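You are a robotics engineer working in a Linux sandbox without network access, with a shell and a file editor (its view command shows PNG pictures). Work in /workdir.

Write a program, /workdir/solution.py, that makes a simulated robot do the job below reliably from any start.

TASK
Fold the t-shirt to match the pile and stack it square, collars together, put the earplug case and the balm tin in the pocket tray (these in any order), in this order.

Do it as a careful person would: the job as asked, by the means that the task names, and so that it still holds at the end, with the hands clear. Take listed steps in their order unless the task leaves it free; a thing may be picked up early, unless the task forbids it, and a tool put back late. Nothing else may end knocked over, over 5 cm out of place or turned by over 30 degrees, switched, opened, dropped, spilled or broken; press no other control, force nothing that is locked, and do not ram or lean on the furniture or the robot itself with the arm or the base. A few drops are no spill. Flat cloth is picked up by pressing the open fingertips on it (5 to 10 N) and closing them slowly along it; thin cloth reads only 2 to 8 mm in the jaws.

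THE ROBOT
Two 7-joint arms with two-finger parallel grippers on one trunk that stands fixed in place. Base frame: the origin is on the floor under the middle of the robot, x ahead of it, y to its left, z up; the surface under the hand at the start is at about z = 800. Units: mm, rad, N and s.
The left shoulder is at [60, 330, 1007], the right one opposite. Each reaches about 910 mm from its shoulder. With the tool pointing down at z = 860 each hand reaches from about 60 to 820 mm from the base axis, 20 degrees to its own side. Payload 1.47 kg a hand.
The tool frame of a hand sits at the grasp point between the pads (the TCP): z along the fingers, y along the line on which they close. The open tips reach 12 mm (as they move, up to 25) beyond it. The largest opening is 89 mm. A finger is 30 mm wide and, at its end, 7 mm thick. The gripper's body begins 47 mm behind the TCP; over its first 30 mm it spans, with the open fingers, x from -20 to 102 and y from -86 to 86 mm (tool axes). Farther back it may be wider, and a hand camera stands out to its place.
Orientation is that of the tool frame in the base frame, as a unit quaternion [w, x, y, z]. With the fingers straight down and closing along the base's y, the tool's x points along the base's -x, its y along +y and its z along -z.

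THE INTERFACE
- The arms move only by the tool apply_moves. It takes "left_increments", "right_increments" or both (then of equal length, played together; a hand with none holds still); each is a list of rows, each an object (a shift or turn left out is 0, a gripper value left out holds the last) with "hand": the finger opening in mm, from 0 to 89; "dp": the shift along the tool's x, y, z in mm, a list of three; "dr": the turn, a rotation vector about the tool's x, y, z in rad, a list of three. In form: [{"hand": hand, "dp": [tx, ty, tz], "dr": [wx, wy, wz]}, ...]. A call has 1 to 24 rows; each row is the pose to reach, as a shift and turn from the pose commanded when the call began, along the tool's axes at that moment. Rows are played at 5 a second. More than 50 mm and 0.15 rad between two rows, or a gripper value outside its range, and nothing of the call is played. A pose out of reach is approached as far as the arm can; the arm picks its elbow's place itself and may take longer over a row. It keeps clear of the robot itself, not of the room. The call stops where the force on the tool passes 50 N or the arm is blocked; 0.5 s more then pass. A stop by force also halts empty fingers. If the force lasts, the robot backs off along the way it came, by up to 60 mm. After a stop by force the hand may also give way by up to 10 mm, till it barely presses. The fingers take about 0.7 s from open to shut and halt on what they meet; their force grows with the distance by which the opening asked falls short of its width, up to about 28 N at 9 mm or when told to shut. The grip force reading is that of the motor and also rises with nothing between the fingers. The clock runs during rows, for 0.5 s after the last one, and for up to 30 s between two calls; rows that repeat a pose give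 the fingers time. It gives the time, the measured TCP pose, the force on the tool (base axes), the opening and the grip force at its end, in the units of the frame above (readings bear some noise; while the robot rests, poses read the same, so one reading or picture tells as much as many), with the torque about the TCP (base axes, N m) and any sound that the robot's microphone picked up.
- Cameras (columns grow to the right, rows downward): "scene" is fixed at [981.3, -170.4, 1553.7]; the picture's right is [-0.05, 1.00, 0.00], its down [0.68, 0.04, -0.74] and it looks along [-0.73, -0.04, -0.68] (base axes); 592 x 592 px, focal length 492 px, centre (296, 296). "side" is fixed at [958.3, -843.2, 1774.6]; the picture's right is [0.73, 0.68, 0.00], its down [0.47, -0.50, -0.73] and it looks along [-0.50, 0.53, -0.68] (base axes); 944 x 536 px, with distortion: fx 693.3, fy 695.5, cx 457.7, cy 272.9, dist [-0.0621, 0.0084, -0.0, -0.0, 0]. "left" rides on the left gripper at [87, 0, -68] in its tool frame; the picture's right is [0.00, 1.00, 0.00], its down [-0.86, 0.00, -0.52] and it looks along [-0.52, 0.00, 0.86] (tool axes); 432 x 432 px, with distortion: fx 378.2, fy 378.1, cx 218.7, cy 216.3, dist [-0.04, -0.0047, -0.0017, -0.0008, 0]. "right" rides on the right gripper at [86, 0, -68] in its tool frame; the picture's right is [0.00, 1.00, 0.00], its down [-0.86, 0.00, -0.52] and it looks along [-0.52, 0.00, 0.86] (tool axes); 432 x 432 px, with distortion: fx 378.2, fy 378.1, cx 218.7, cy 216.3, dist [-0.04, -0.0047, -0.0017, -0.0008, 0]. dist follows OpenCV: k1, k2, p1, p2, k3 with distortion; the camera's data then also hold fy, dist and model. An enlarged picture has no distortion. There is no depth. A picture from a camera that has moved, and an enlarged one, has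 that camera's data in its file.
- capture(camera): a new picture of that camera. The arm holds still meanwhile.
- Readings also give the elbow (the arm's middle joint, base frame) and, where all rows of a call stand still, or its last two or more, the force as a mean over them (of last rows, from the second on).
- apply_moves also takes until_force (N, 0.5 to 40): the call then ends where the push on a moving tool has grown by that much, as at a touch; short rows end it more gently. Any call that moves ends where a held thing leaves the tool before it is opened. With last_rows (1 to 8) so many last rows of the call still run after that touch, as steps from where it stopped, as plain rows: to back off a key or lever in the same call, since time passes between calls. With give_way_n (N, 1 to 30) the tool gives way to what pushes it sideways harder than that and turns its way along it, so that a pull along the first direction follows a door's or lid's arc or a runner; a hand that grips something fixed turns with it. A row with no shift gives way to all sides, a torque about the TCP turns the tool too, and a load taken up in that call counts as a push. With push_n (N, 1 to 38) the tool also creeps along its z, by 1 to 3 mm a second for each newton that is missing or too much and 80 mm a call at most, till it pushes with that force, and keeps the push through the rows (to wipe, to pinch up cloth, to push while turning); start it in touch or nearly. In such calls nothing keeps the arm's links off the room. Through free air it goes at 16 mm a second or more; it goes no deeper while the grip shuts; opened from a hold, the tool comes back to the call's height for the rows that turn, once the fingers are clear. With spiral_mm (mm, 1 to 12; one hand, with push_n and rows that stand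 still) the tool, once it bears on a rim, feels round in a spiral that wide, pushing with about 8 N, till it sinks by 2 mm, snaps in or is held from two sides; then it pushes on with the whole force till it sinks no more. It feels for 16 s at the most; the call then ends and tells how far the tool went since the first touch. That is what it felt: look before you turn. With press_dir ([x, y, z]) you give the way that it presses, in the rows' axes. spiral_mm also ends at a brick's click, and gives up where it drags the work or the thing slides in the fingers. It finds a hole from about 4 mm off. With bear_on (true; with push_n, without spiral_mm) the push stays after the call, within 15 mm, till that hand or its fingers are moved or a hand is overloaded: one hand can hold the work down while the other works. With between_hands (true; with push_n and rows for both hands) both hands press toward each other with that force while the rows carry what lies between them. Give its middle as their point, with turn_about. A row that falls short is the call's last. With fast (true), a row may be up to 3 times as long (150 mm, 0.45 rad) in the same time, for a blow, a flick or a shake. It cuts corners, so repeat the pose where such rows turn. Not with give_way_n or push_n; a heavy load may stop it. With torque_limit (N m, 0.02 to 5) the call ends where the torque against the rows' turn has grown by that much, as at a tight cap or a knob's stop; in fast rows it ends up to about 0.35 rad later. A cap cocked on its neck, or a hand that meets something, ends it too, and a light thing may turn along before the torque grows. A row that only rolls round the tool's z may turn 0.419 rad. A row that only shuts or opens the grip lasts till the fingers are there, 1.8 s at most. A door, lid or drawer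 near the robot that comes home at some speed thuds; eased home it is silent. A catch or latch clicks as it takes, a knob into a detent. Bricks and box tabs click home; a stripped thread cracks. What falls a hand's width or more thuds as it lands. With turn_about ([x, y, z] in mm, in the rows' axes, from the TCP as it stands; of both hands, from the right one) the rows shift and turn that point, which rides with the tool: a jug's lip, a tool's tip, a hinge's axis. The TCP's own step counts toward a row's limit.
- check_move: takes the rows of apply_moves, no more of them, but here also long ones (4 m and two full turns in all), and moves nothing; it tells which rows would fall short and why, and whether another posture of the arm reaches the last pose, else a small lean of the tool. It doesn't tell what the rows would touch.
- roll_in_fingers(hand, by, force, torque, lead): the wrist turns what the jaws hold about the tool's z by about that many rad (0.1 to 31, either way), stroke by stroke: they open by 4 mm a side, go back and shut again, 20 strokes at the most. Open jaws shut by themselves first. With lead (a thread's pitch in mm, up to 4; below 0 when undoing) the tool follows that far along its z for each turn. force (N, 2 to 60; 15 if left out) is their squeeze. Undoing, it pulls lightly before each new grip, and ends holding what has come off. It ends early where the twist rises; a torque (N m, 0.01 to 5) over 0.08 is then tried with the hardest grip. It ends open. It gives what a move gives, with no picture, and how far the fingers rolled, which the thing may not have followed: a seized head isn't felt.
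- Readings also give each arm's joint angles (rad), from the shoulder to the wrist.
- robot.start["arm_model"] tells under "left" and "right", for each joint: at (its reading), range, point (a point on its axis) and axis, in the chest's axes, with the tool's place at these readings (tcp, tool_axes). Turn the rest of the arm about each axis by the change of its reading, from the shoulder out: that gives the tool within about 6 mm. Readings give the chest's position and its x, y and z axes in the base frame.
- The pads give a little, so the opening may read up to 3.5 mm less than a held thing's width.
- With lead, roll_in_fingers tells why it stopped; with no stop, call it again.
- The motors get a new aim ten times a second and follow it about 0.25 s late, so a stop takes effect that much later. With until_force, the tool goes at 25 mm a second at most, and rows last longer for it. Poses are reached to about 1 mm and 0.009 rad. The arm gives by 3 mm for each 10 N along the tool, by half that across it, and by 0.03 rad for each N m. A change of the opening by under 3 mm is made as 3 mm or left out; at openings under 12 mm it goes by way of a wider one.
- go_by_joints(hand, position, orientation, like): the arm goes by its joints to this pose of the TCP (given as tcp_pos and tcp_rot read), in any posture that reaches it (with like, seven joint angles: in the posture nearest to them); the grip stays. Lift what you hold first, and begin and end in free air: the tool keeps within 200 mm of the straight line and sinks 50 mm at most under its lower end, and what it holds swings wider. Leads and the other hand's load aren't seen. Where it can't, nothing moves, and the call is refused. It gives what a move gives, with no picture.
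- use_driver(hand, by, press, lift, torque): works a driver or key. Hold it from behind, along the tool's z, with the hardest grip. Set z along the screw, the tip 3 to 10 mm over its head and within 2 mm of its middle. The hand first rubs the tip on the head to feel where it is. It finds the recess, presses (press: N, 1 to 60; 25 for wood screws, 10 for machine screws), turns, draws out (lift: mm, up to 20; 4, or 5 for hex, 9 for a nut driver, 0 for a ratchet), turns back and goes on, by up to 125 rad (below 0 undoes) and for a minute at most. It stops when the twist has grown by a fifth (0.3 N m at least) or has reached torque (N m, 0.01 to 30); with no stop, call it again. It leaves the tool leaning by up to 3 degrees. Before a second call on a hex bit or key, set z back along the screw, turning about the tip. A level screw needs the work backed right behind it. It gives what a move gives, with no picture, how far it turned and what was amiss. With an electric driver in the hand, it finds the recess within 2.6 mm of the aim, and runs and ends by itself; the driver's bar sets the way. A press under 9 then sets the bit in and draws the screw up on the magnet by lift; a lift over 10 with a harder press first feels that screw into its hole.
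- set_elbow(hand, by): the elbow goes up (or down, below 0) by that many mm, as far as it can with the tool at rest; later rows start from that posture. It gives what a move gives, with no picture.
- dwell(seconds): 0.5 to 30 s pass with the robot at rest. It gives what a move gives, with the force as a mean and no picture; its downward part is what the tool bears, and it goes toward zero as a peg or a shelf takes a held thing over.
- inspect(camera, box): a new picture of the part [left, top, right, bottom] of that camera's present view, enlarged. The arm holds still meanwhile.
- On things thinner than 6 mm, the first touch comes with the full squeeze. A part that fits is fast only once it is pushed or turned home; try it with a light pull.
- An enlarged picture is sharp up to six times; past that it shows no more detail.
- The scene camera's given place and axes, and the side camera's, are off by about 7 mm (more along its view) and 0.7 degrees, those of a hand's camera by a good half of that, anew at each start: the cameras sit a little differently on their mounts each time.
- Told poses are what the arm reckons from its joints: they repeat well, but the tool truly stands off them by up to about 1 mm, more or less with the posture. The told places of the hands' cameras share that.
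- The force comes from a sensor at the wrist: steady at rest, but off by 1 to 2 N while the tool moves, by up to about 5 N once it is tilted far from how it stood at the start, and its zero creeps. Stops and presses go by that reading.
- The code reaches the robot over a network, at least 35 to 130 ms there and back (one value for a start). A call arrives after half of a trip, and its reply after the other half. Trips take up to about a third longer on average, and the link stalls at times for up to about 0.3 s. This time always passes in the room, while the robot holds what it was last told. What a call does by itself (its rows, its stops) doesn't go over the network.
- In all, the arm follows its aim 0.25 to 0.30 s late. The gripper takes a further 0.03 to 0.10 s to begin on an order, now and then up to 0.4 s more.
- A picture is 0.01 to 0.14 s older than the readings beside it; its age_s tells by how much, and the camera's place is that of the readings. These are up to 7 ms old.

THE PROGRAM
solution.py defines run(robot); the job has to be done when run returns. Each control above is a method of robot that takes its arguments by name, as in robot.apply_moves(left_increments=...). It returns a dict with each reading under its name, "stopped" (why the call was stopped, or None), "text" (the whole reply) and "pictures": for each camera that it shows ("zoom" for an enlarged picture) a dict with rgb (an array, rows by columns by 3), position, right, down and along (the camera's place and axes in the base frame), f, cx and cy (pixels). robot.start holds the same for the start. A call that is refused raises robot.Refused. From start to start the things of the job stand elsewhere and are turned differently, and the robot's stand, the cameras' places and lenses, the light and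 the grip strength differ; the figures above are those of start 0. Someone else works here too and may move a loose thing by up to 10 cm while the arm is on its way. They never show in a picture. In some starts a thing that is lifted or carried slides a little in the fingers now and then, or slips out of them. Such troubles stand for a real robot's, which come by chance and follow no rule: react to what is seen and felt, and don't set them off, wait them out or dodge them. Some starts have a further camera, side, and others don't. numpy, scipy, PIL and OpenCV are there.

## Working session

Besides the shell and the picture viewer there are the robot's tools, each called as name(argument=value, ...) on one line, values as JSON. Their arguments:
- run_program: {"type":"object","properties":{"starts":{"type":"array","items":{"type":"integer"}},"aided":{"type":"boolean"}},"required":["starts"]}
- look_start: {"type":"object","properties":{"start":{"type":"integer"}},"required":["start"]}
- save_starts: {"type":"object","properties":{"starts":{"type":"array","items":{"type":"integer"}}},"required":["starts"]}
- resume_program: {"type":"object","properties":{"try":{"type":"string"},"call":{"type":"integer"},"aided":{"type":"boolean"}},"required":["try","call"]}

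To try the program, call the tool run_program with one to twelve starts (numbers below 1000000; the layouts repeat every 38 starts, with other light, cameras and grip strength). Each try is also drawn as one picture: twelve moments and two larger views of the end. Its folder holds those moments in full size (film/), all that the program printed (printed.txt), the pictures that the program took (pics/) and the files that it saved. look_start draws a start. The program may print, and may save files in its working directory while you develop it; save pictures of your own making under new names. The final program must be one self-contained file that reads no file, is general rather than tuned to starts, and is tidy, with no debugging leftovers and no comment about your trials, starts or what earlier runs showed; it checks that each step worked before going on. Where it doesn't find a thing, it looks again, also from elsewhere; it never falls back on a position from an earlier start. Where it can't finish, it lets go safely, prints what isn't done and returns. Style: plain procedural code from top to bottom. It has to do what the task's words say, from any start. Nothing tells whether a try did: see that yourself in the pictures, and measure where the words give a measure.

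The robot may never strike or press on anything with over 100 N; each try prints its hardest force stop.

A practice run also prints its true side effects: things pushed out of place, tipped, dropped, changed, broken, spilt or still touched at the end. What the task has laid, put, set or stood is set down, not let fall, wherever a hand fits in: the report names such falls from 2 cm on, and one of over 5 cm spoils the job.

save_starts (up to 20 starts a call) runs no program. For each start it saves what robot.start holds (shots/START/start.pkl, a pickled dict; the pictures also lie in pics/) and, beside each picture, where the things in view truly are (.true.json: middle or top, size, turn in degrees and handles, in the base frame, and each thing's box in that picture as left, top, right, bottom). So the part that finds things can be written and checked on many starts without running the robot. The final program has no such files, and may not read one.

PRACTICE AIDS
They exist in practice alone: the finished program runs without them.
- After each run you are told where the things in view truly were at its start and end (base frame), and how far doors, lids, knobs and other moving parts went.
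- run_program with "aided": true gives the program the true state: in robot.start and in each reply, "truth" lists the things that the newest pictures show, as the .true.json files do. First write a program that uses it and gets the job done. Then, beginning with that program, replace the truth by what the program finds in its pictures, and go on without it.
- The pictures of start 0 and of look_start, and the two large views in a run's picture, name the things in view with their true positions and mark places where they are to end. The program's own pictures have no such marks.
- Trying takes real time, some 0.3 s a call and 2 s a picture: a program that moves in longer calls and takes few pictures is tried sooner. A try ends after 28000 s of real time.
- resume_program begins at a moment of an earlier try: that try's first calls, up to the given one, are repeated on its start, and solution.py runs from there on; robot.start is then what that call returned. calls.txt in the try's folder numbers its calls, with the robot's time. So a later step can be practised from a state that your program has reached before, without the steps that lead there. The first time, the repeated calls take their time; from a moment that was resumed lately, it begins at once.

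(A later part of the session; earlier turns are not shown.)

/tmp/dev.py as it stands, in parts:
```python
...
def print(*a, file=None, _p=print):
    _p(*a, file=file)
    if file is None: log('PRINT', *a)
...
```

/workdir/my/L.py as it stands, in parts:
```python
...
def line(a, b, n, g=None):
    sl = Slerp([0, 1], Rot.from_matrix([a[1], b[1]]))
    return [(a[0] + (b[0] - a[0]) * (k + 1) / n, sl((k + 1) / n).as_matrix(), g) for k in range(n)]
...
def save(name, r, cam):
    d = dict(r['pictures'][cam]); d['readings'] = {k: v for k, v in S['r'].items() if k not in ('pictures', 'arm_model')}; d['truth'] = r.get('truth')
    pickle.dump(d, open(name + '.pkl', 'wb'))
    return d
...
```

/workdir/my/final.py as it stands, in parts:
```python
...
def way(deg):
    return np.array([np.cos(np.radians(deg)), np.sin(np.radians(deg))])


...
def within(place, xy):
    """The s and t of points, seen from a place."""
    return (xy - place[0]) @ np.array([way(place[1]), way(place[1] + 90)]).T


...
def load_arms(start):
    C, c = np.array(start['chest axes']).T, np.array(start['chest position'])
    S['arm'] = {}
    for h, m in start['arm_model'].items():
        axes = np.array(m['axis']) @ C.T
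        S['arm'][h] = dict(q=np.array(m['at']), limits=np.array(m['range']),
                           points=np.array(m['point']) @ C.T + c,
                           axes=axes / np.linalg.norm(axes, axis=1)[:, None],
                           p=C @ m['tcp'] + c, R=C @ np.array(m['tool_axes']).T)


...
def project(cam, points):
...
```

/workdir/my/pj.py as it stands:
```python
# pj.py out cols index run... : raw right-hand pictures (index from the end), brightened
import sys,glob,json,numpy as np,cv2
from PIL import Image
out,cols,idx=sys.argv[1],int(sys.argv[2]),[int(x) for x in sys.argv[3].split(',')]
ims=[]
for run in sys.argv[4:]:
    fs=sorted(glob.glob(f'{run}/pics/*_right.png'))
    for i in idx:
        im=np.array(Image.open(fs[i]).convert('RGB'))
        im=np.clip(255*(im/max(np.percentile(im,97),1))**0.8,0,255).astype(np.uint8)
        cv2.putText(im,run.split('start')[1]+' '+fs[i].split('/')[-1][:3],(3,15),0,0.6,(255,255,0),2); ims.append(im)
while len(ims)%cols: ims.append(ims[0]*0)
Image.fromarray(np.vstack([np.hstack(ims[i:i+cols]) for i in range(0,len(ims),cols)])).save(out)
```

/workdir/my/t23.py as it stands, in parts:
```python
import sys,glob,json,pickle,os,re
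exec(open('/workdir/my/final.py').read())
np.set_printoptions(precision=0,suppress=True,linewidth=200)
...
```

run_program(starts=[392,393,394,395,396,397,398,399,400,401,402,403])

```text
start 392: the program ran to its end; ended at 307 s after 156 calls; force stops 0; side effects: none; picture: runs/043_start392/film.png
truly, at the start (base frame, mm): blue crew t-shirt middle [437.0, -483.0, 845.0], its own corners (two of the hem, then the upper outer ends) [[329.0, -485.0, 808.0], [449.0, -477.0, 801.0], [330.0, -542.0, 801.0], [368.0, -419.0, 801.0]], the middle of its top edge [562.0, -523.0, 803.0], 12% lying open; earplug case middle [410.0, 123.0, 810.0], turned -98.0 degrees; pocket tray top [307.0, 100.0, 804.0], turned -95.0 degrees; balm tin middle [434.0, 30.0, 810.0], turned -96.0 degrees; drill driver chuck middle [687.0, -40.0, 1007.0], turned to -0.0 degrees (shut 0.0, open 360.0); pocket tray middle [307.0, 100.0, 812.0], turned -95.0 degrees; drill driver middle [795.0, -40.0, 944.0], turned 90.0 degrees; drill driver direction switch middle [812.0, -44.0, 974.0], slid to 0.0 (shut 0.0, open 8.0); drill driver battery release button middle [756.0, -40.0, 838.0], slid to -0.0 (shut 0.0, open 4.0); folded crew t-shirt middle [453.0, -727.0, 829.0], turned -85.0 degrees; folded crew t-shirt middle [458.0, -730.0, 809.0], turned -88.0 degrees
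truly, at the end (base frame, mm): blue crew t-shirt middle [447.0, -727.0, 851.0], its own corners (two of the hem, then the upper outer ends) [[561.0, -698.0, 841.0], [613.0, -764.0, 841.0], [505.0, -659.0, 840.0], [496.0, -767.0, 847.0]], the middle of its top edge [628.0, -711.0, 841.0], 28% lying open; earplug case middle [311.0, 131.0, 814.0], turned -95.0 degrees; pocket tray top [307.0, 100.0, 804.0], turned -95.0 degrees; balm tin middle [307.0, 74.0, 814.0], turned -102.0 degrees; pocket tray middle [307.0, 100.0, 812.0], turned -95.0 degrees; folded crew t-shirt middle [456.0, -728.0, 829.0], turned -85.0 degrees; drill driver chuck middle [687.0, -40.0, 1007.0], turned to -0.0 degrees (shut 0.0, open 360.0); folded crew t-shirt middle [446.0, -725.0, 809.0], turned -86.0 degrees
truly, parts that move: drill driver chuck turns from 0 (shut) to 360 (open) degrees: -0 at the start, -0 to -0 on the way, -0 at the end; drill driver direction switch slides from 0 (shut) to 8 (open) mm: 0 at the start, 0 to 0 on the way, 0 at the end; drill driver battery release button slides from 0 (shut) to 4 (open) mm: -0 at the start, -0 to -0 on the way, -0 at the end; fluted dowel slides from 0 (shut) to 25 (open) mm: 0 at the start, 0 to 0 on the way, 0 at the end
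Not done: the t-shirt folded and stacked square

start 393: the program ran to its end; ended at 328 s after 157 calls; force stops 0; side effects: none; picture: runs/043_start393/film.png
truly, at the start (base frame, mm): blue crew t-shirt middle [504.0, -651.0, 845.0], its own corners (two of the hem, then the upper outer ends) [[396.0, -657.0, 808.0], [515.0, -644.0, 801.0], [399.0, -714.0, 801.0], [432.0, -590.0, 801.0]], the middle of its top edge [631.0, -684.0, 803.0], 11% lying open; earplug case middle [544.0, -30.0, 810.0], turned -94.0 degrees; pocket tray top [440.0, -30.0, 804.0], turned -98.0 degrees; balm tin middle [604.0, -113.0, 810.0], turned -81.0 degrees; pocket tray middle [440.0, -30.0, 812.0], turned -98.0 degrees
truly, at the end (base frame, mm): blue crew t-shirt middle [599.0, -915.0, 850.0], its own corners (two of the hem, then the upper outer ends) [[743.0, -853.0, 841.0], [738.0, -902.0, 841.0], [645.0, -841.0, 840.0], [642.0, -946.0, 848.0]], the middle of its top edge [775.0, -905.0, 841.0], 28% lying open; earplug case middle [445.0, 2.0, 814.0], turned -99.0 degrees; pocket tray top [440.0, -31.0, 804.0], turned -98.0 degrees; balm tin middle [436.0, -56.0, 814.0], turned -90.0 degrees; pocket tray middle [440.0, -31.0, 812.0], turned -98.0 degrees; drill driver chuck middle [837.0, -190.0, 1007.0], turned to -0.0 degrees (shut 0.0, open 360.0)
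truly, parts that move: drill driver chuck turns from 0 (shut) to 360 (open) degrees: -0 at the start, -0 to -0 on the way, -0 at the end; fluted dowel slides from 0 (shut) to 25 (open) mm: 0 at the start, 0 to 0 on the way, 0 at the end; arbor press ram slides from 0 (shut) to 40 (open) mm: -0 at the start, -0 to -0 on the way, -0 at the end; drill driver battery release button slides from 0 (shut) to 4 (open) mm: -0 at the start, -0 to -0 on the way, -0 at the end
All done.

start 394: the program ran to its end; ended at 326 s after 163 calls; force stops 0; side effects: none; picture: runs/043_start394/film.png
truly, at the start (base frame, mm): blue crew t-shirt middle [455.0, -460.0, 845.0], its own corners (two of the hem, then the upper outer ends) [[349.0, -474.0, 808.0], [466.0, -454.0, 801.0], [356.0, -524.0, 801.0], [380.0, -405.0, 801.0]], the middle of its top edge [584.0, -488.0, 803.0], 11% lying open; earplug case middle [497.0, 187.0, 810.0], turned -98.0 degrees; pocket tray top [370.0, 154.0, 804.0], turned -96.0 degrees; balm tin middle [493.0, 63.0, 810.0], turned -105.0 degrees; drill driver chuck middle [737.0, 10.0, 1007.0], turned to -0.0 degrees (shut 0.0, open 360.0); pocket tray middle [370.0, 154.0, 812.0], turned -96.0 degrees; drill driver trigger middle [832.0, 10.0, 959.0], slid to -0.0 (shut 0.0, open 8.0)
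truly, at the end (base frame, mm): blue crew t-shirt middle [504.0, -697.0, 851.0], its own corners (two of the hem, then the upper outer ends) [[625.0, -693.0, 841.0], [669.0, -768.0, 841.0], [583.0, -633.0, 840.0], [520.0, -732.0, 853.0]], the middle of its top edge [683.0, -729.0, 841.0], 27% lying open; earplug case middle [377.0, 185.0, 814.0], turned -96.0 degrees; pocket tray top [370.0, 154.0, 804.0], turned -96.0 degrees; balm tin middle [369.0, 125.0, 814.0], turned -94.0 degrees; pocket tray middle [370.0, 154.0, 812.0], turned -96.0 degrees; drill driver chuck middle [737.0, 10.0, 1007.0], turned to -0.0 degrees (shut 0.0, open 360.0); folded crew t-shirt middle [509.0, -704.0, 829.0], turned -100.0 degrees; folded crew t-shirt middle [514.0, -710.0, 809.0], turned -101.0 degrees
truly, parts that move: drill driver chuck turns from 0 (shut) to 360 (open) degrees: -0 at the start, -0 to -0 on the way, -0 at the end; drill driver trigger slides from 0 (shut) to 8 (open) mm: -0 at the start, -0 to -0 on the way, -0 at the end; drill driver battery release button slides from 0 (shut) to 4 (open) mm: -0 at the start, -0 to -0 on the way, -0 at the end; drill driver direction switch slides from 0 (shut) to 8 (open) mm: 0 at the start, 0 to 0 on the way, 0 at the end; fluted dowel slides from 0 (shut) to 25 (open) mm: 0 at the start, 0 to 0 on the way, 0 at the end; arbor press ram slides from 0 (shut) to 40 (open) mm: -0 at the start, -0 to -0 on the way, -0 at the end; arbor press lever turns from 0 (shut) to 100 (open) degrees: -0 at the start, -0 to -0 on the way, -0 at the end
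All done.

start 395: the program ran to its end; ended at 331 s after 166 calls; force stops 0; side effects: none; picture: runs/043_start395/film.png
truly, at the start (base frame, mm): blue crew t-shirt middle [565.0, -482.0, 845.0], its own corners (two of the hem, then the upper outer ends) [[457.0, -485.0, 808.0], [576.0, -475.0, 801.0], [458.0, -542.0, 801.0], [495.0, -419.0, 801.0]], the middle of its top edge [690.0, -519.0, 803.0], 11% lying open; earplug case middle [593.0, 102.0, 810.0], turned -72.0 degrees; pocket tray top [460.0, 102.0, 804.0], turned -80.0 degrees; balm tin middle [598.0, 30.0, 810.0], turned -97.0 degrees; pocket tray middle [460.0, 102.0, 812.0], turned -80.0 degrees
truly, at the end (base frame, mm): blue crew t-shirt middle [577.0, -723.0, 851.0], its own corners (two of the hem, then the upper outer ends) [[694.0, -683.0, 841.0], [720.0, -729.0, 843.0], [623.0, -648.0, 840.0], [631.0, -747.0, 847.0]], the middle of its top edge [759.0, -715.0, 841.0], 28% lying open; earplug case middle [459.0, 131.0, 814.0], turned -80.0 degrees; pocket tray top [461.0, 101.0, 804.0], turned -80.0 degrees; balm tin middle [469.0, 73.0, 814.0], turned -87.0 degrees; pocket tray middle [461.0, 101.0, 812.0], turned -80.0 degrees; drill driver chuck middle [837.0, -40.0, 1007.0], turned to -0.0 degrees (shut 0.0, open 360.0); folded crew t-shirt middle [591.0, -724.0, 829.0], turned -84.0 degrees; folded crew t-shirt middle [596.0, -719.0, 809.0], turned -86.0 degrees
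truly, parts that move: drill driver chuck turns from 0 (shut) to 360 (open) degrees: -0 at the start, -0 to -0 on the way, -0 at the end; drill driver trigger slides from 0 (shut) to 8 (open) mm: -0 at the start, -0 to -0 on the way, -0 at the end; drill driver battery release button slides from 0 (shut) to 4 (open) mm: -0 at the start, -0 to -0 on the way, -0 at the end; drill driver direction switch slides from 0 (shut) to 8 (open) mm: 0 at the start, 0 to 0 on the way, 0 at the end
All done.

start 396: the program ran to its end; ended at 307 s after 157 calls; force stops 0; side effects: none; picture: runs/043_start396/film.png
truly, at the start (base frame, mm): blue crew t-shirt middle [506.0, -481.0, 846.0], its own corners (two of the hem, then the upper outer ends) [[398.0, -490.0, 808.0], [517.0, -477.0, 801.0], [401.0, -541.0, 802.0], [434.0, -423.0, 801.0]], the middle of its top edge [636.0, -515.0, 803.0], 11% lying open; earplug case middle [528.0, 110.0, 810.0], turned -87.0 degrees; pocket tray top [426.0, 101.0, 804.0], turned -98.0 degrees; balm tin middle [535.0, 16.0, 810.0], turned -102.0 degrees; pocket tray middle [426.0, 101.0, 812.0], turned -98.0 degrees; drill driver chuck middle [787.0, -40.0, 1007.0], turned to -0.0 degrees (shut 0.0, open 360.0); folded crew t-shirt middle [539.0, -698.0, 829.0], turned -88.0 degrees; folded crew t-shirt middle [546.0, -705.0, 809.0], turned -91.0 degrees; drill driver trigger middle [882.0, -40.0, 959.0], slid to -0.0 (shut 0.0, open 8.0)
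truly, at the end (base frame, mm): blue crew t-shirt middle [536.0, -696.0, 851.0], its own corners (two of the hem, then the upper outer ends) [[642.0, -665.0, 841.0], [701.0, -744.0, 847.0], [591.0, -629.0, 840.0], [584.0, -721.0, 844.0]], the middle of its top edge [718.0, -693.0, 841.0], 29% lying open; earplug case middle [432.0, 131.0, 814.0], turned -99.0 degrees; pocket tray top [426.0, 101.0, 804.0], turned -98.0 degrees; balm tin middle [418.0, 66.0, 814.0], turned -110.0 degrees; pocket tray middle [426.0, 101.0, 812.0], turned -98.0 degrees; drill driver chuck middle [787.0, -40.0, 1007.0], turned to -0.0 degrees (shut 0.0, open 360.0); folded crew t-shirt middle [545.0, -698.0, 829.0], turned -86.0 degrees; folded crew t-shirt middle [551.0, -696.0, 809.0], turned -88.0 degrees
truly, parts that move: drill driver chuck turns from 0 (shut) to 360 (open) degrees: -0 at the start, -0 to -0 on the way, -0 at the end; drill driver trigger slides from 0 (shut) to 8 (open) mm: -0 at the start, -0 to -0 on the way, -0 at the end; drill driver battery release button slides from 0 (shut) to 4 (open) mm: -0 at the start, -0 to -0 on the way, -0 at the end; drill driver direction switch slides from 0 (shut) to 8 (open) mm: 0 at the start, 0 to 0 on the way, 0 at the end; fluted dowel slides from 0 (shut) to 25 (open) mm: 0 at the start, 0 to 0 on the way, 0 at the end; arbor press ram slides from 0 (shut) to 40 (open) mm: -0 at the start, -0 to -0 on the way, -0 at the end
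The tin is picked up anew: stopped in row 6 (left hand): the held thing left the tool; the commanded pose is now the measured one
All done.

start 397: the program ran to its end; ended at 361 s after 170 calls; force stops 0; side effects: none; picture: runs/043_start397/film.png
truly, at the start (base frame, mm): blue crew t-shirt middle [415.0, -544.0, 845.0], its own corners (two of the hem, then the upper outer ends) [[307.0, -547.0, 808.0], [426.0, -537.0, 801.0], [309.0, -604.0, 801.0], [344.0, -481.0, 801.0]], the middle of its top edge [541.0, -580.0, 803.0], 12% lying open; earplug case middle [501.0, 52.0, 810.0], turned -63.0 degrees; pocket tray top [359.0, 31.0, 804.0], turned -103.0 degrees; balm tin middle [497.0, -49.0, 810.0], turned -97.0 degrees; pocket tray middle [359.0, 31.0, 812.0], turned -103.0 degrees; drill driver chuck middle [737.0, -90.0, 1007.0], turned to -0.0 degrees (shut 0.0, open 360.0)
truly, at the end (base frame, mm): blue crew t-shirt middle [504.0, -816.0, 851.0], its own corners (two of the hem, then the upper outer ends) [[626.0, -798.0, 841.0], [669.0, -870.0, 842.0], [563.0, -755.0, 840.0], [531.0, -851.0, 849.0]], the middle of its top edge [687.0, -823.0, 841.0], 29% lying open; earplug case middle [369.0, 60.0, 814.0], turned -102.0 degrees; pocket tray top [359.0, 31.0, 804.0], turned -103.0 degrees; balm tin middle [355.0, 1.0, 814.0], turned -152.0 degrees; pocket tray middle [359.0, 31.0, 812.0], turned -103.0 degrees; drill driver chuck middle [737.0, -90.0, 1007.0], turned to -0.0 degrees (shut 0.0, open 360.0)
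truly, parts that move: drill driver chuck turns from 0 (shut) to 360 (open) degrees: -0 at the start, -0 to -0 on the way, -0 at the end; arbor press ram slides from 0 (shut) to 40 (open) mm: -0 at the start, -0 to -0 on the way, -0 at the end; drill driver battery release button slides from 0 (shut) to 4 (open) mm: -0 at the start, -0 to -0 on the way, -0 at the end
All done.

start 398: the program ran to its end; ended at 328 s after 166 calls; force stops 0; side effects: none; picture: runs/043_start398/film.png
truly, at the start (base frame, mm): blue crew t-shirt middle [469.0, -660.0, 845.0], its own corners (two of the hem, then the upper outer ends) [[361.0, -670.0, 808.0], [480.0, -653.0, 801.0], [366.0, -727.0, 801.0], [395.0, -602.0, 801.0]], the middle of its top edge [596.0, -690.0, 803.0], 12% lying open; earplug case middle [558.0, -14.0, 810.0], turned -112.0 degrees; pocket tray top [422.0, -41.0, 804.0], turned -79.0 degrees; balm tin middle [521.0, -159.0, 810.0], turned -97.0 degrees; pocket tray middle [422.0, -41.0, 812.0], turned -79.0 degrees
truly, at the end (base frame, mm): blue crew t-shirt middle [535.0, -911.0, 851.0], its own corners (two of the hem, then the upper outer ends) [[647.0, -886.0, 840.0], [690.0, -938.0, 844.0], [597.0, -852.0, 840.0], [572.0, -948.0, 857.0]], the middle of its top edge [716.0, -885.0, 841.0], 28% lying open; earplug case middle [419.0, -10.0, 814.0], turned -79.0 degrees; pocket tray top [423.0, -41.0, 804.0], turned -79.0 degrees; balm tin middle [430.0, -68.0, 814.0], turned -87.0 degrees; pocket tray middle [423.0, -41.0, 812.0], turned -79.0 degrees; drill driver chuck middle [787.0, -190.0, 1007.0], turned to -0.0 degrees (shut 0.0, open 360.0)
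truly, parts that move: drill driver chuck turns from 0 (shut) to 360 (open) degrees: -0 at the start, -0 to -0 on the way, -0 at the end; glue gun trigger slides from 0 (shut) to 12 (open) mm: -0 at the start, -0 to -0 on the way, -0 at the end; glue gun switch turns from -8 (shut) to 8 (open) degrees: -8 at the start, -8 to -8 on the way, -8 at the end; drill driver trigger slides from 0 (shut) to 8 (open) mm: -0 at the start, -0 to -0 on the way, -0 at the end; drill driver battery release button slides from 0 (shut) to 4 (open) mm: -0 at the start, -0 to -0 on the way, -0 at the end; drill driver direction switch slides from 0 (shut) to 8 (open) mm: 0 at the start, 0 to 0 on the way, 0 at the end; fluted dowel slides from 0 (shut) to 25 (open) mm: 0 at the start, 0 to 0 on the way, 0 at the end; arbor press ram slides from 0 (shut) to 40 (open) mm: -0 at the start, -0 to -0 on the way, -0 at the end
All done.

start 399: the program ran to its end; ended at 307 s after 150 calls; force stops 0; side effects: none; picture: runs/043_start399/film.png
truly, at the start (base frame, mm): blue crew t-shirt middle [499.0, -624.0, 845.0], its own corners (two of the hem, then the upper outer ends) [[391.0, -625.0, 808.0], [511.0, -618.0, 801.0], [391.0, -682.0, 801.0], [430.0, -560.0, 801.0]], the middle of its top edge [624.0, -665.0, 803.0], 12% lying open; earplug case middle [536.0, -32.0, 810.0], turned -92.0 degrees; pocket tray top [430.0, -97.0, 804.0], turned -97.0 degrees; balm tin middle [548.0, -110.0, 810.0], turned -82.0 degrees
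truly, at the end (base frame, mm): blue crew t-shirt middle [538.0, -936.0, 851.0], its own corners (two of the hem, then the upper outer ends) [[659.0, -898.0, 841.0], [707.0, -968.0, 844.0], [586.0, -870.0, 846.0], [579.0, -957.0, 854.0]], the middle of its top edge [719.0, -914.0, 841.0], 29% lying open; earplug case middle [436.0, -65.0, 814.0], turned -98.0 degrees; pocket tray top [430.0, -95.0, 804.0], turned -97.0 degrees; balm tin middle [429.0, -125.0, 814.0], turned -89.0 degrees; pocket tray middle [430.0, -95.0, 812.0], turned -97.0 degrees; drill driver chuck middle [787.0, -190.0, 1007.0], turned to -0.0 degrees (shut 0.0, open 360.0)
truly, parts that move: drill driver chuck turns from 0 (shut) to 360 (open) degrees: -0 at the start, -0 to -0 on the way, -0 at the end; drill driver trigger slides from 0 (shut) to 8 (open) mm: -0 at the start, -0 to -0 on the way, -0 at the end; drill driver battery release button slides from 0 (shut) to 4 (open) mm: -0 at the start, -0 to -0 on the way, -0 at the end; drill driver direction switch slides from 0 (shut) to 8 (open) mm: 0 at the start, 0 to 0 on the way, 0 at the end
All done.

start 400: the program ran to its end; ended at 361 s after 180 calls; force stops 0; side effects: none; picture: runs/043_start400/film.png
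truly, at the start (base frame, mm): blue crew t-shirt middle [426.0, -540.0, 845.0], its own corners (two of the hem, then the upper outer ends) [[318.0, -547.0, 808.0], [437.0, -534.0, 801.0], [321.0, -603.0, 802.0], [354.0, -480.0, 801.0]], the middle of its top edge [552.0, -575.0, 803.0], 11% lying open; earplug case middle [499.0, 74.0, 810.0], turned -88.0 degrees; pocket tray top [363.0, 17.0, 804.0], turned -68.0 degrees; balm tin middle [491.0, -27.0, 810.0], turned -57.0 degrees; drill driver chuck middle [737.0, -90.0, 1007.0], turned to -0.0 degrees (shut 0.0, open 360.0); pocket tray middle [363.0, 17.0, 812.0], turned -68.0 degrees; drill driver middle [845.0, -90.0, 944.0], turned 90.0 degrees; drill driver direction switch middle [862.0, -94.0, 974.0], slid to 0.0 (shut 0.0, open 8.0); folded crew t-shirt middle [507.0, -787.0, 829.0], turned -94.0 degrees; drill driver battery release button middle [806.0, -90.0, 838.0], slid to -0.0 (shut 0.0, open 4.0)
truly, at the end (base frame, mm): blue crew t-shirt middle [497.0, -784.0, 851.0], its own corners (two of the hem, then the upper outer ends) [[608.0, -733.0, 844.0], [657.0, -849.0, 842.0], [567.0, -724.0, 840.0], [536.0, -833.0, 847.0]], the middle of its top edge [680.0, -792.0, 841.0], 28% lying open; earplug case middle [353.0, 45.0, 814.0], turned -68.0 degrees; pocket tray top [364.0, 17.0, 804.0], turned -68.0 degrees; balm tin middle [374.0, -8.0, 814.0], turned -20.0 degrees; pocket tray middle [364.0, 17.0, 812.0], turned -68.0 degrees; drill driver chuck middle [737.0, -90.0, 1007.0], turned to -0.0 degrees (shut 0.0, open 360.0); folded crew t-shirt middle [509.0, -788.0, 829.0], turned -93.0 degrees; folded crew t-shirt middle [515.0, -794.0, 809.0], turned -94.0 degrees
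truly, parts that move: drill driver chuck turns from 0 (shut) to 360 (open) degrees: -0 at the start, -0 to -0 on the way, -0 at the end; drill driver direction switch slides from 0 (shut) to 8 (open) mm: 0 at the start, 0 to 0 on the way, 0 at the end; drill driver battery release button slides from 0 (shut) to 4 (open) mm: -0 at the start, -0 to -0 on the way, -0 at the end
The tin is picked up anew: stopped in row 4 (left hand): the held thing left the tool; the commanded pose is now the measured one
All done.

start 401: the program ran to its end; ended at 309 s after 153 calls; force stops 0; side effects: none; picture: runs/043_start401/film.png
truly, at the start (base frame, mm): blue crew t-shirt middle [403.0, -479.0, 845.0], its own corners (two of the hem, then the upper outer ends) [[295.0, -484.0, 808.0], [414.0, -473.0, 801.0], [297.0, -539.0, 802.0], [332.0, -417.0, 801.0]], the middle of its top edge [529.0, -516.0, 803.0], 11% lying open; earplug case middle [479.0, 99.0, 810.0], turned -91.0 degrees; pocket tray top [349.0, 88.0, 804.0], turned -90.0 degrees; balm tin middle [468.0, 16.0, 810.0], turned -125.0 degrees; pocket tray middle [349.0, 88.0, 812.0], turned -90.0 degrees; drill driver chuck middle [737.0, -40.0, 1007.0], turned to -0.0 degrees (shut 0.0, open 360.0)
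truly, at the end (base frame, mm): blue crew t-shirt middle [506.0, -710.0, 851.0], its own corners (two of the hem, then the upper outer ends) [[643.0, -673.0, 841.0], [662.0, -719.0, 844.0], [557.0, -641.0, 840.0], [550.0, -741.0, 855.0]], the middle of its top edge [679.0, -700.0, 842.0], 28% lying open; earplug case middle [351.0, 117.0, 814.0], turned -90.0 degrees; pocket tray top [349.0, 87.0, 804.0], turned -90.0 degrees; balm tin middle [350.0, 59.0, 814.0], turned -124.0 degrees; pocket tray middle [349.0, 87.0, 812.0], turned -90.0 degrees; drill driver chuck middle [737.0, -40.0, 1007.0], turned to -0.0 degrees (shut 0.0, open 360.0); folded crew t-shirt middle [513.0, -708.0, 829.0], turned -87.0 degrees; folded crew t-shirt middle [520.0, -706.0, 809.0], turned -88.0 degrees
truly, parts that move: drill driver chuck turns from 0 (shut) to 360 (open) degrees: -0 at the start, -0 to -0 on the way, -0 at the end; drill driver trigger slides from 0 (shut) to 8 (open) mm: -0 at the start, -0 to -0 on the way, -0 at the end; drill driver battery release button slides from 0 (shut) to 4 (open) mm: -0 at the start, -0 to -0 on the way, -0 at the end; drill driver direction switch slides from 0 (shut) to 8 (open) mm: 0 at the start, 0 to 0 on the way, 0 at the end; fluted dowel slides from 0 (shut) to 25 (open) mm: 0 at the start, 0 to 0 on the way, 0 at the end; arbor press ram slides from 0 (shut) to 40 (open) mm: -0 at the start, -0 to -0 on the way, -0 at the end
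All done.

start 402: the program ran to its end; ended at 321 s after 158 calls; force stops 0; side effects: none; picture: runs/043_start402/film.png
truly, at the start (base frame, mm): blue crew t-shirt middle [576.0, -644.0, 845.0], its own corners (two of the hem, then the upper outer ends) [[468.0, -653.0, 808.0], [587.0, -637.0, 801.0], [473.0, -710.0, 801.0], [502.0, -585.0, 801.0]], the middle of its top edge [703.0, -674.0, 803.0], 12% lying open; earplug case middle [568.0, -52.0, 810.0], turned -107.0 degrees; pocket tray top [449.0, -69.0, 804.0], turned -103.0 degrees; balm tin middle [557.0, -134.0, 810.0], turned -95.0 degrees; pocket tray middle [449.0, -69.0, 812.0], turned -103.0 degrees
truly, at the end (base frame, mm): blue crew t-shirt middle [600.0, -928.0, 852.0], its own corners (two of the hem, then the upper outer ends) [[738.0, -886.0, 840.0], [757.0, -944.0, 845.0], [662.0, -864.0, 847.0], [626.0, -943.0, 857.0]], the middle of its top edge [773.0, -925.0, 841.0], 27% lying open; earplug case middle [456.0, -40.0, 814.0], turned -103.0 degrees; pocket tray top [450.0, -70.0, 804.0], turned -103.0 degrees; balm tin middle [442.0, -98.0, 814.0], turned -107.0 degrees; pocket tray middle [450.0, -70.0, 812.0], turned -103.0 degrees; drill driver chuck middle [837.0, -190.0, 1007.0], turned to -0.0 degrees (shut 0.0, open 360.0)
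truly, parts that move: drill driver chuck turns from 0 (shut) to 360 (open) degrees: -0 at the start, -0 to -0 on the way, -0 at the end; drill driver trigger slides from 0 (shut) to 8 (open) mm: -0 at the start, -0 to -0 on the way, -0 at the end; drill driver battery release button slides from 0 (shut) to 4 (open) mm: -0 at the start, -0 to -0 on the way, -0 at the end; drill driver direction switch slides from 0 (shut) to 8 (open) mm: 0 at the start, 0 to 0 on the way, 0 at the end; fluted dowel slides from 0 (shut) to 25 (open) mm: 0 at the start, 0 to 0 on the way, 0 at the end; arbor press ram slides from 0 (shut) to 40 (open) mm: -0 at the start, -0 to -0 on the way, -0 at the end
All done.

start 403: the program ran to its end; ended at 341 s after 160 calls; force stops 0; side effects: none; picture: runs/043_start403/film.png
truly, at the start (base frame, mm): blue crew t-shirt middle [378.0, -499.0, 845.0], its own corners (two of the hem, then the upper outer ends) [[271.0, -510.0, 808.0], [390.0, -492.0, 801.0], [277.0, -567.0, 801.0], [304.0, -442.0, 801.0]], the middle of its top edge [507.0, -528.0, 803.0], 12% lying open; earplug case middle [401.0, 112.0, 810.0], turned -98.0 degrees; pocket tray top [304.0, 120.0, 804.0], turned -94.0 degrees; balm tin middle [443.0, 17.0, 810.0], turned -92.0 degrees; drill driver chuck middle [687.0, -40.0, 1007.0], turned to -0.0 degrees (shut 0.0, open 360.0); drill driver trigger middle [782.0, -40.0, 959.0], slid to -0.0 (shut 0.0, open 8.0); pocket tray middle [304.0, 120.0, 812.0], turned -94.0 degrees; drill driver middle [795.0, -40.0, 944.0], turned 90.0 degrees; drill driver direction switch middle [812.0, -44.0, 974.0], slid to 0.0 (shut 0.0, open 8.0); drill driver battery release button middle [756.0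, -40.0, 838.0], slid to -0.0 (shut 0.0, open 4.0)
truly, at the end (base frame, mm): blue crew t-shirt middle [437.0, -768.0, 851.0], its own corners (two of the hem, then the upper outer ends) [[522.0, -762.0, 845.0], [606.0, -835.0, 842.0], [504.0, -701.0, 840.0], [478.0, -803.0, 854.0]], the middle of its top edge [624.0, -768.0, 841.0], 28% lying open; earplug case middle [309.0, 152.0, 814.0], turned -94.0 degrees; pocket tray top [304.0, 120.0, 804.0], turned -94.0 degrees; balm tin middle [305.0, 94.0, 814.0], turned -96.0 degrees; pocket tray middle [304.0, 120.0, 812.0], turned -94.0 degrees; drill driver chuck middle [687.0, -40.0, 1007.0], turned to -0.0 degrees (shut 0.0, open 360.0); folded crew t-shirt middle [450.0, -773.0, 829.0], turned -88.0 degrees; folded crew t-shirt middle [459.0, -772.0, 809.0], turned -89.0 degrees
truly, parts that move: drill driver chuck turns from 0 (shut) to 360 (open) degrees: -0 at the start, -0 to -0 on the way, -0 at the end; drill driver trigger slides from 0 (shut) to 8 (open) mm: -0 at the start, -0 to -0 on the way, -0 at the end; drill driver direction switch slides from 0 (shut) to 8 (open) mm: 0 at the start, 0 to 0 on the way, 0 at the end; drill driver battery release button slides from 0 (shut) to 4 (open) mm: -0 at the start, -0 to -0 on the way, -0 at the end; fluted dowel slides from 0 (shut) to 25 (open) mm: 0 at the start, 0 to 0 on the way, 0 at the end
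All done.
```

```bash
cd /workdir; python3 my/pm.py my/v.png 4 -1 850 runs/043_start*; python3 my/pj.py my/v2.png 4 -3 runs/043_start*; for r in runs/043_start*; do echo $r $(ls $r/pics | grep 'right.png' | tail -6 | tr '\n' ' '); done
```

```text
392 L [130. 144. 146. 152. 152.] R [142. 138. 136. 132. 128.] near [196. 198. 194. 192. 190.] far [160. 170. 156. 174. 154.] W 282 Len 369
393 L [130. 146. 148. 150. 150.] R [132. 134. 134. 130. 126.] near [180. 184. 180. 178. 178.] far [162. 176. 156. 166. 154.] W 280 Len 355
394 L [138. 142. 146. 156. 160.] R [138. 138. 132. 124. 118.] near [190. 188. 186. 182. 180.] far [170. 176. 164. 180. 162.] W 278 Len 366
395 L [138. 144. 150. 154. 154.] R [132. 134. 132. 130. 128.] near [188. 188. 186. 180. 180.] far [166. 168. 158. 172. 158.] W 282 Len 358
396 L [138. 148. 150. 152. 154.] R [136. 140. 136. 132. 126.] near [182. 182. 182. 180. 186.] far [156. 168. 160. 180. 158.] W 283 Len 361
397 L [134. 146. 146. 148. 152.] R [136. 136. 138. 132. 126.] near [184. 184. 186. 182. 186.] far [162. 176. 158. 172. 158.] W 280 Len 360
398 L [128. 134. 140. 146. 152.] R [150. 150. 148. 142. 138.] near [190. 190. 190. 186. 190.] far [162. 172. 160. 176. 162.] W 288 Len 366
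399 L [132. 146. 152. 148. 150.] R [140. 140. 138. 134. 130.] near [180. 182. 182. 180. 188.] far [164. 180. 162. 172. 160.] W 282 Len 361
400 L [ 96. 136. 140. 148. 154.] R [122. 140. 134. 128. 122.] near [180. 180. 180. 174. 184.] far [154. 168. 152. 170. 148.] W 276 Len 350
401 L [136. 144. 148. 152. 154.] R [130. 134. 132. 128. 124.] near [176. 178. 178. 176. 176.] far [168. 178. 158. 166. 158.] W 279 Len 355
402 L [106. 140. 144. 148. 148.] R [134. 132. 128. 124. 116.] near [170. 176. 172. 170. 178.] far [158. 174. 150. 162. 148.] W 271 Len 347
403 L [116. 144. 150. 152. 158.] R [134. 136. 134. 130. 126.] near [184. 188. 186. 188. 200.] far [160. 172. 156. 174. 152.] W 283 Len 362
runs/043_start392 087_right.png 107_right.png 129_right.png 136_right.png 146_right.png 155_right.png
runs/043_start393 092_right.png 113_right.png 132_right.png 139_right.png 150_right.png 159_right.png
runs/043_start394 088_right.png 109_right.png 130_right.png 136_right.png 146_right.png 155_right.png
runs/043_start395 092_right.png 112_right.png 132_right.png 138_right.png 148_right.png 157_right.png
runs/043_start396 090_right.png 110_right.png 133_right.png 139_right.png 149_right.png 158_right.png
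runs/043_start397 097_right.png 117_right.png 140_right.png 147_right.png 157_right.png 166_right.png
runs/043_start398 094_right.png 114_right.png 133_right.png 140_right.png 151_right.png 160_right.png
runs/043_start399 085_right.png 104_right.png 123_right.png 130_right.png 141_right.png 150_right.png
runs/043_start400 096_right.png 115_right.png 137_right.png 144_right.png 154_right.png 163_right.png
runs/043_start401 087_right.png 107_right.png 128_right.png 135_right.png 145_right.png 154_right.png
runs/043_start402 093_right.png 113_right.png 133_right.png 140_right.png 151_right.png 160_right.png
runs/043_start403 091_right.png 112_right.png 136_right.png 143_right.png 153_right.png 162_right.png
```

View /workdir/my/v.png

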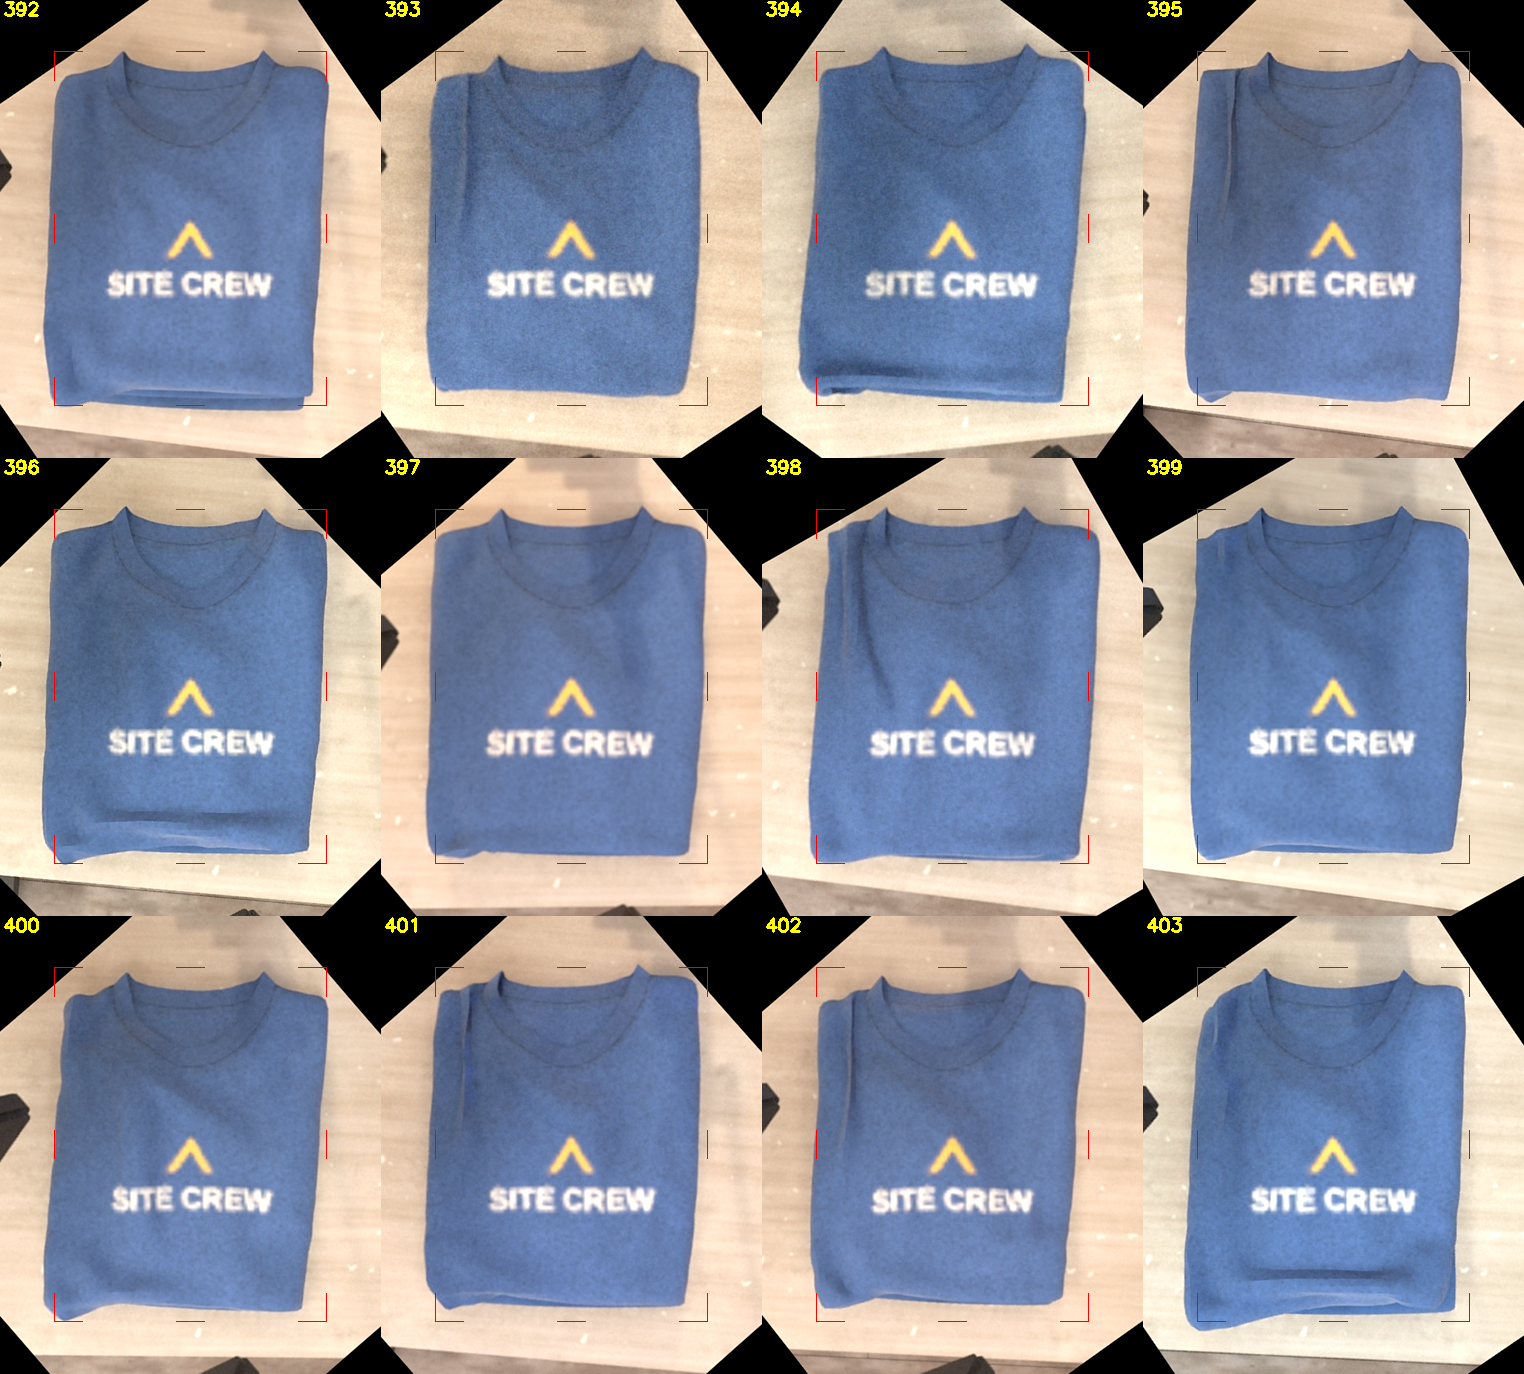

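View /workdir/my/v2.png

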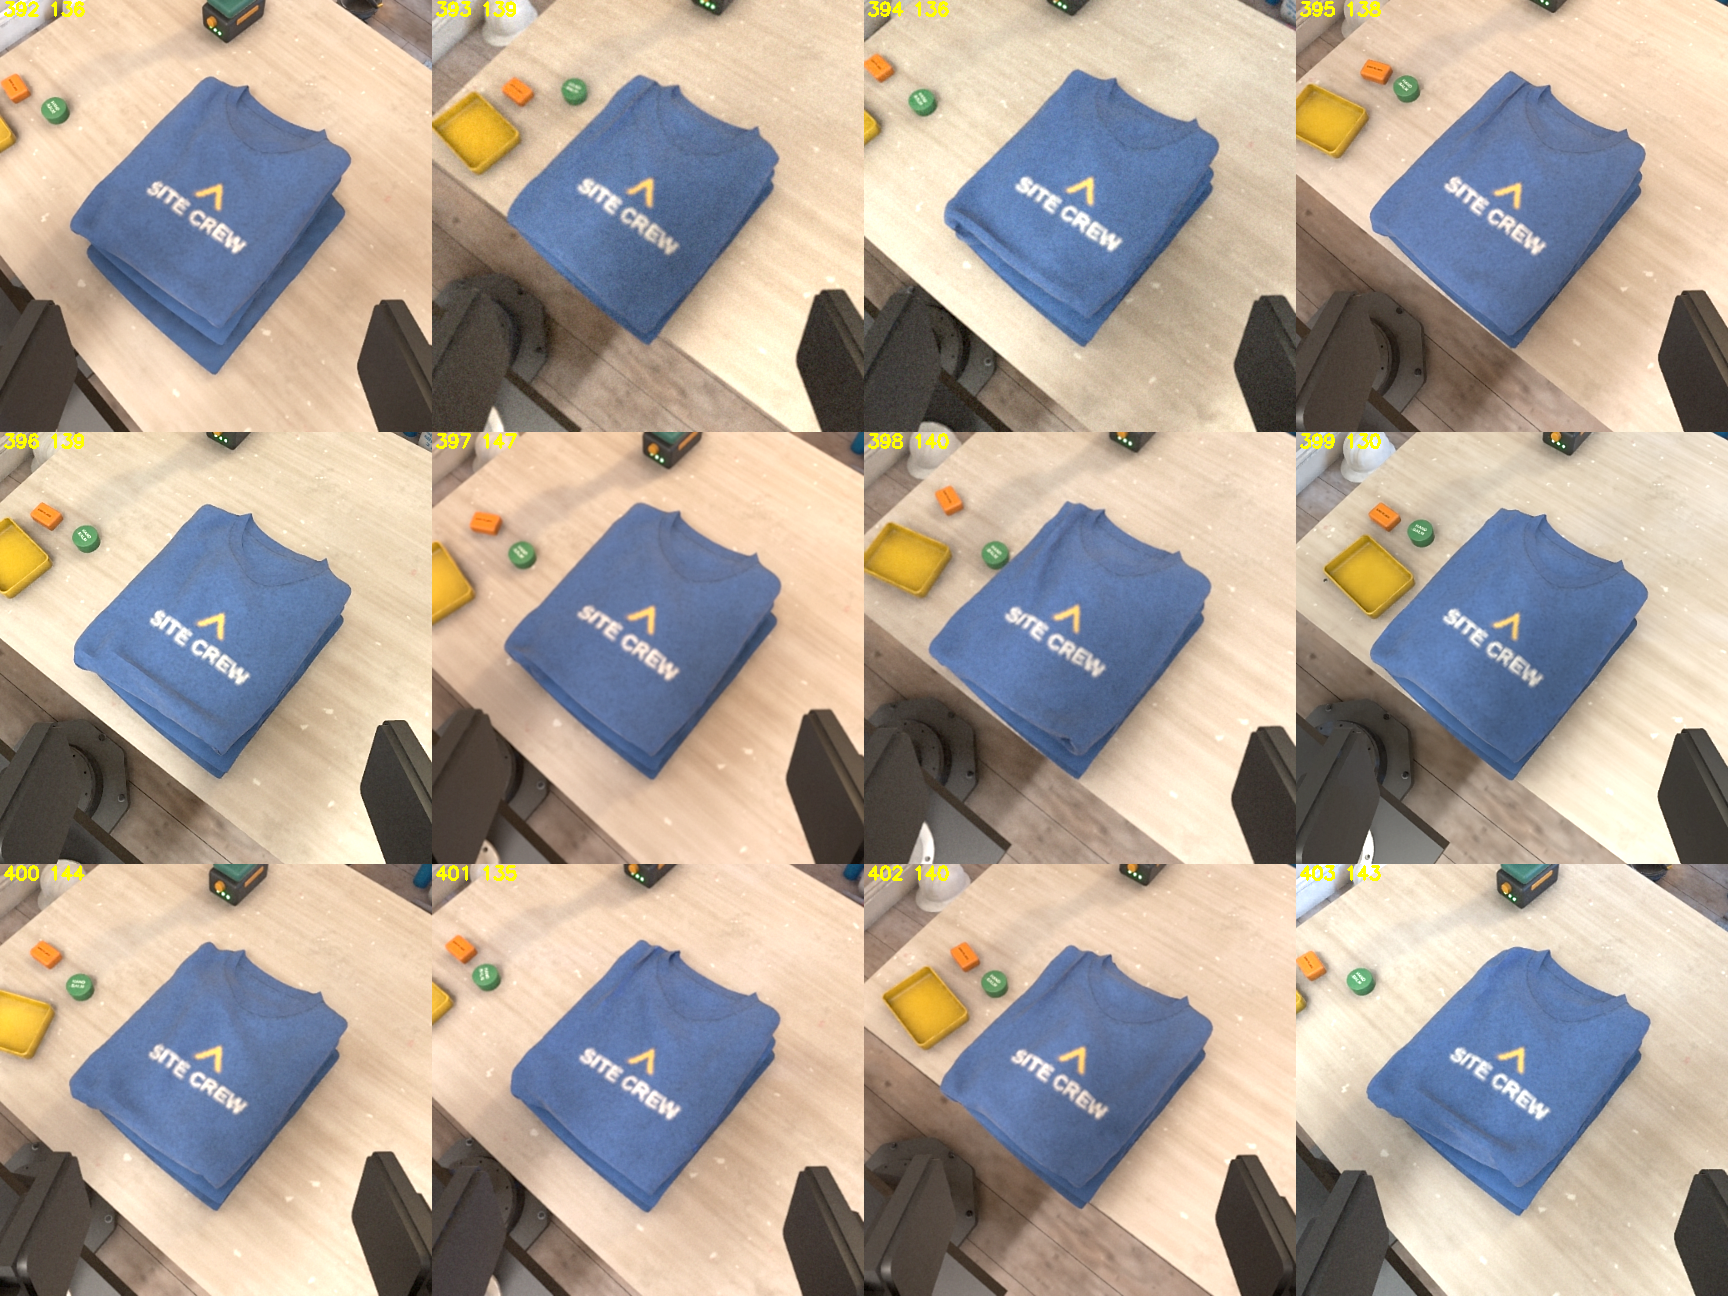

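```bash
cd /workdir; cat > my/pt.py <<'EOF'
import sys,glob,json
exec(open('/workdir/my/final.py').read())
from PIL import Image
def load(f):
    c=json.load(open(f.replace('.png','.json'))); c['rgb']=np.array(Image.open(f).convert('RGB'))
    for k in ('position','right','down','along'): c[k]=np.array(c[k],float)
    return c
T={'043_start392':(456,-728,-85,628,-711),'043_start394':(509,-704,-100,683,-729),'043_start396':(545,-698,-86,718,-693),'043_start403':(450,-773,-88,624,-768),
   '043_start401':(513,-708,-87,679,-700),'036_start389':(600,-741,-89,None,None)}
ims=[]
for run,(x,y,yaw,nx,ny) in T.items():
    c=load(sorted(glob.glob(f'runs/{run}/pics/*_right.png'))[-1]); pile=(np.array([x,y],float),yaw+90.)
    print(run,'neck',None if nx is None else within(pile,np.array([nx,ny])).round())
    W,res,z=190,0.72,848
    s,t=np.meshgrid(np.arange(225,-225,-res),np.arange(W,-W,-res),indexing='ij')
    G=pile[0]+s[...,None]*way(pile[1])+t[...,None]*way(pile[1]+90)
    im=cv2.remap(c['rgb'],project(c,np.dstack([G,np.full_like(s,z)])).astype(np.float32),None,cv2.INTER_CUBIC)
    im=np.clip(255*(im/max(np.percentile(im,70),1)*0.8)**1.1,0,255).astype(np.uint8)
    P=lambda s,t:(int((W-t)/res),int((225-s)/res))
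    for d,col in ((0,(255,0,0)),(-25,(0,255,0)),(15,(255,0,255))):
        a,b=186+d,143+d
        for u in np.arange(-b,b,20):
            for k in (-1,1): cv2.line(im,P(k*a,u),P(k*a,u+4),col,1)
        for u in np.arange(-a,a,20):
            for k in (-1,1): cv2.line(im,P(u,k*b),P(u+4,k*b),col,1)
    cv2.putText(im,run[-3:],(3,18),0,0.7,(0,0,0),2); ims.append(im)
Image.fromarray(np.vstack([np.hstack(ims[i:i+3]) for i in (0,3)])).save('my/v.png')
EOF
python3 my/pt.py
```

```text
043_start392 neck [173.   2.]
043_start394 neck [176.   6.]
043_start396 neck [173.  -7.]
043_start403 neck [174.  -1.]
043_start401 neck [166.  -1.]
036_start389 neck None
```

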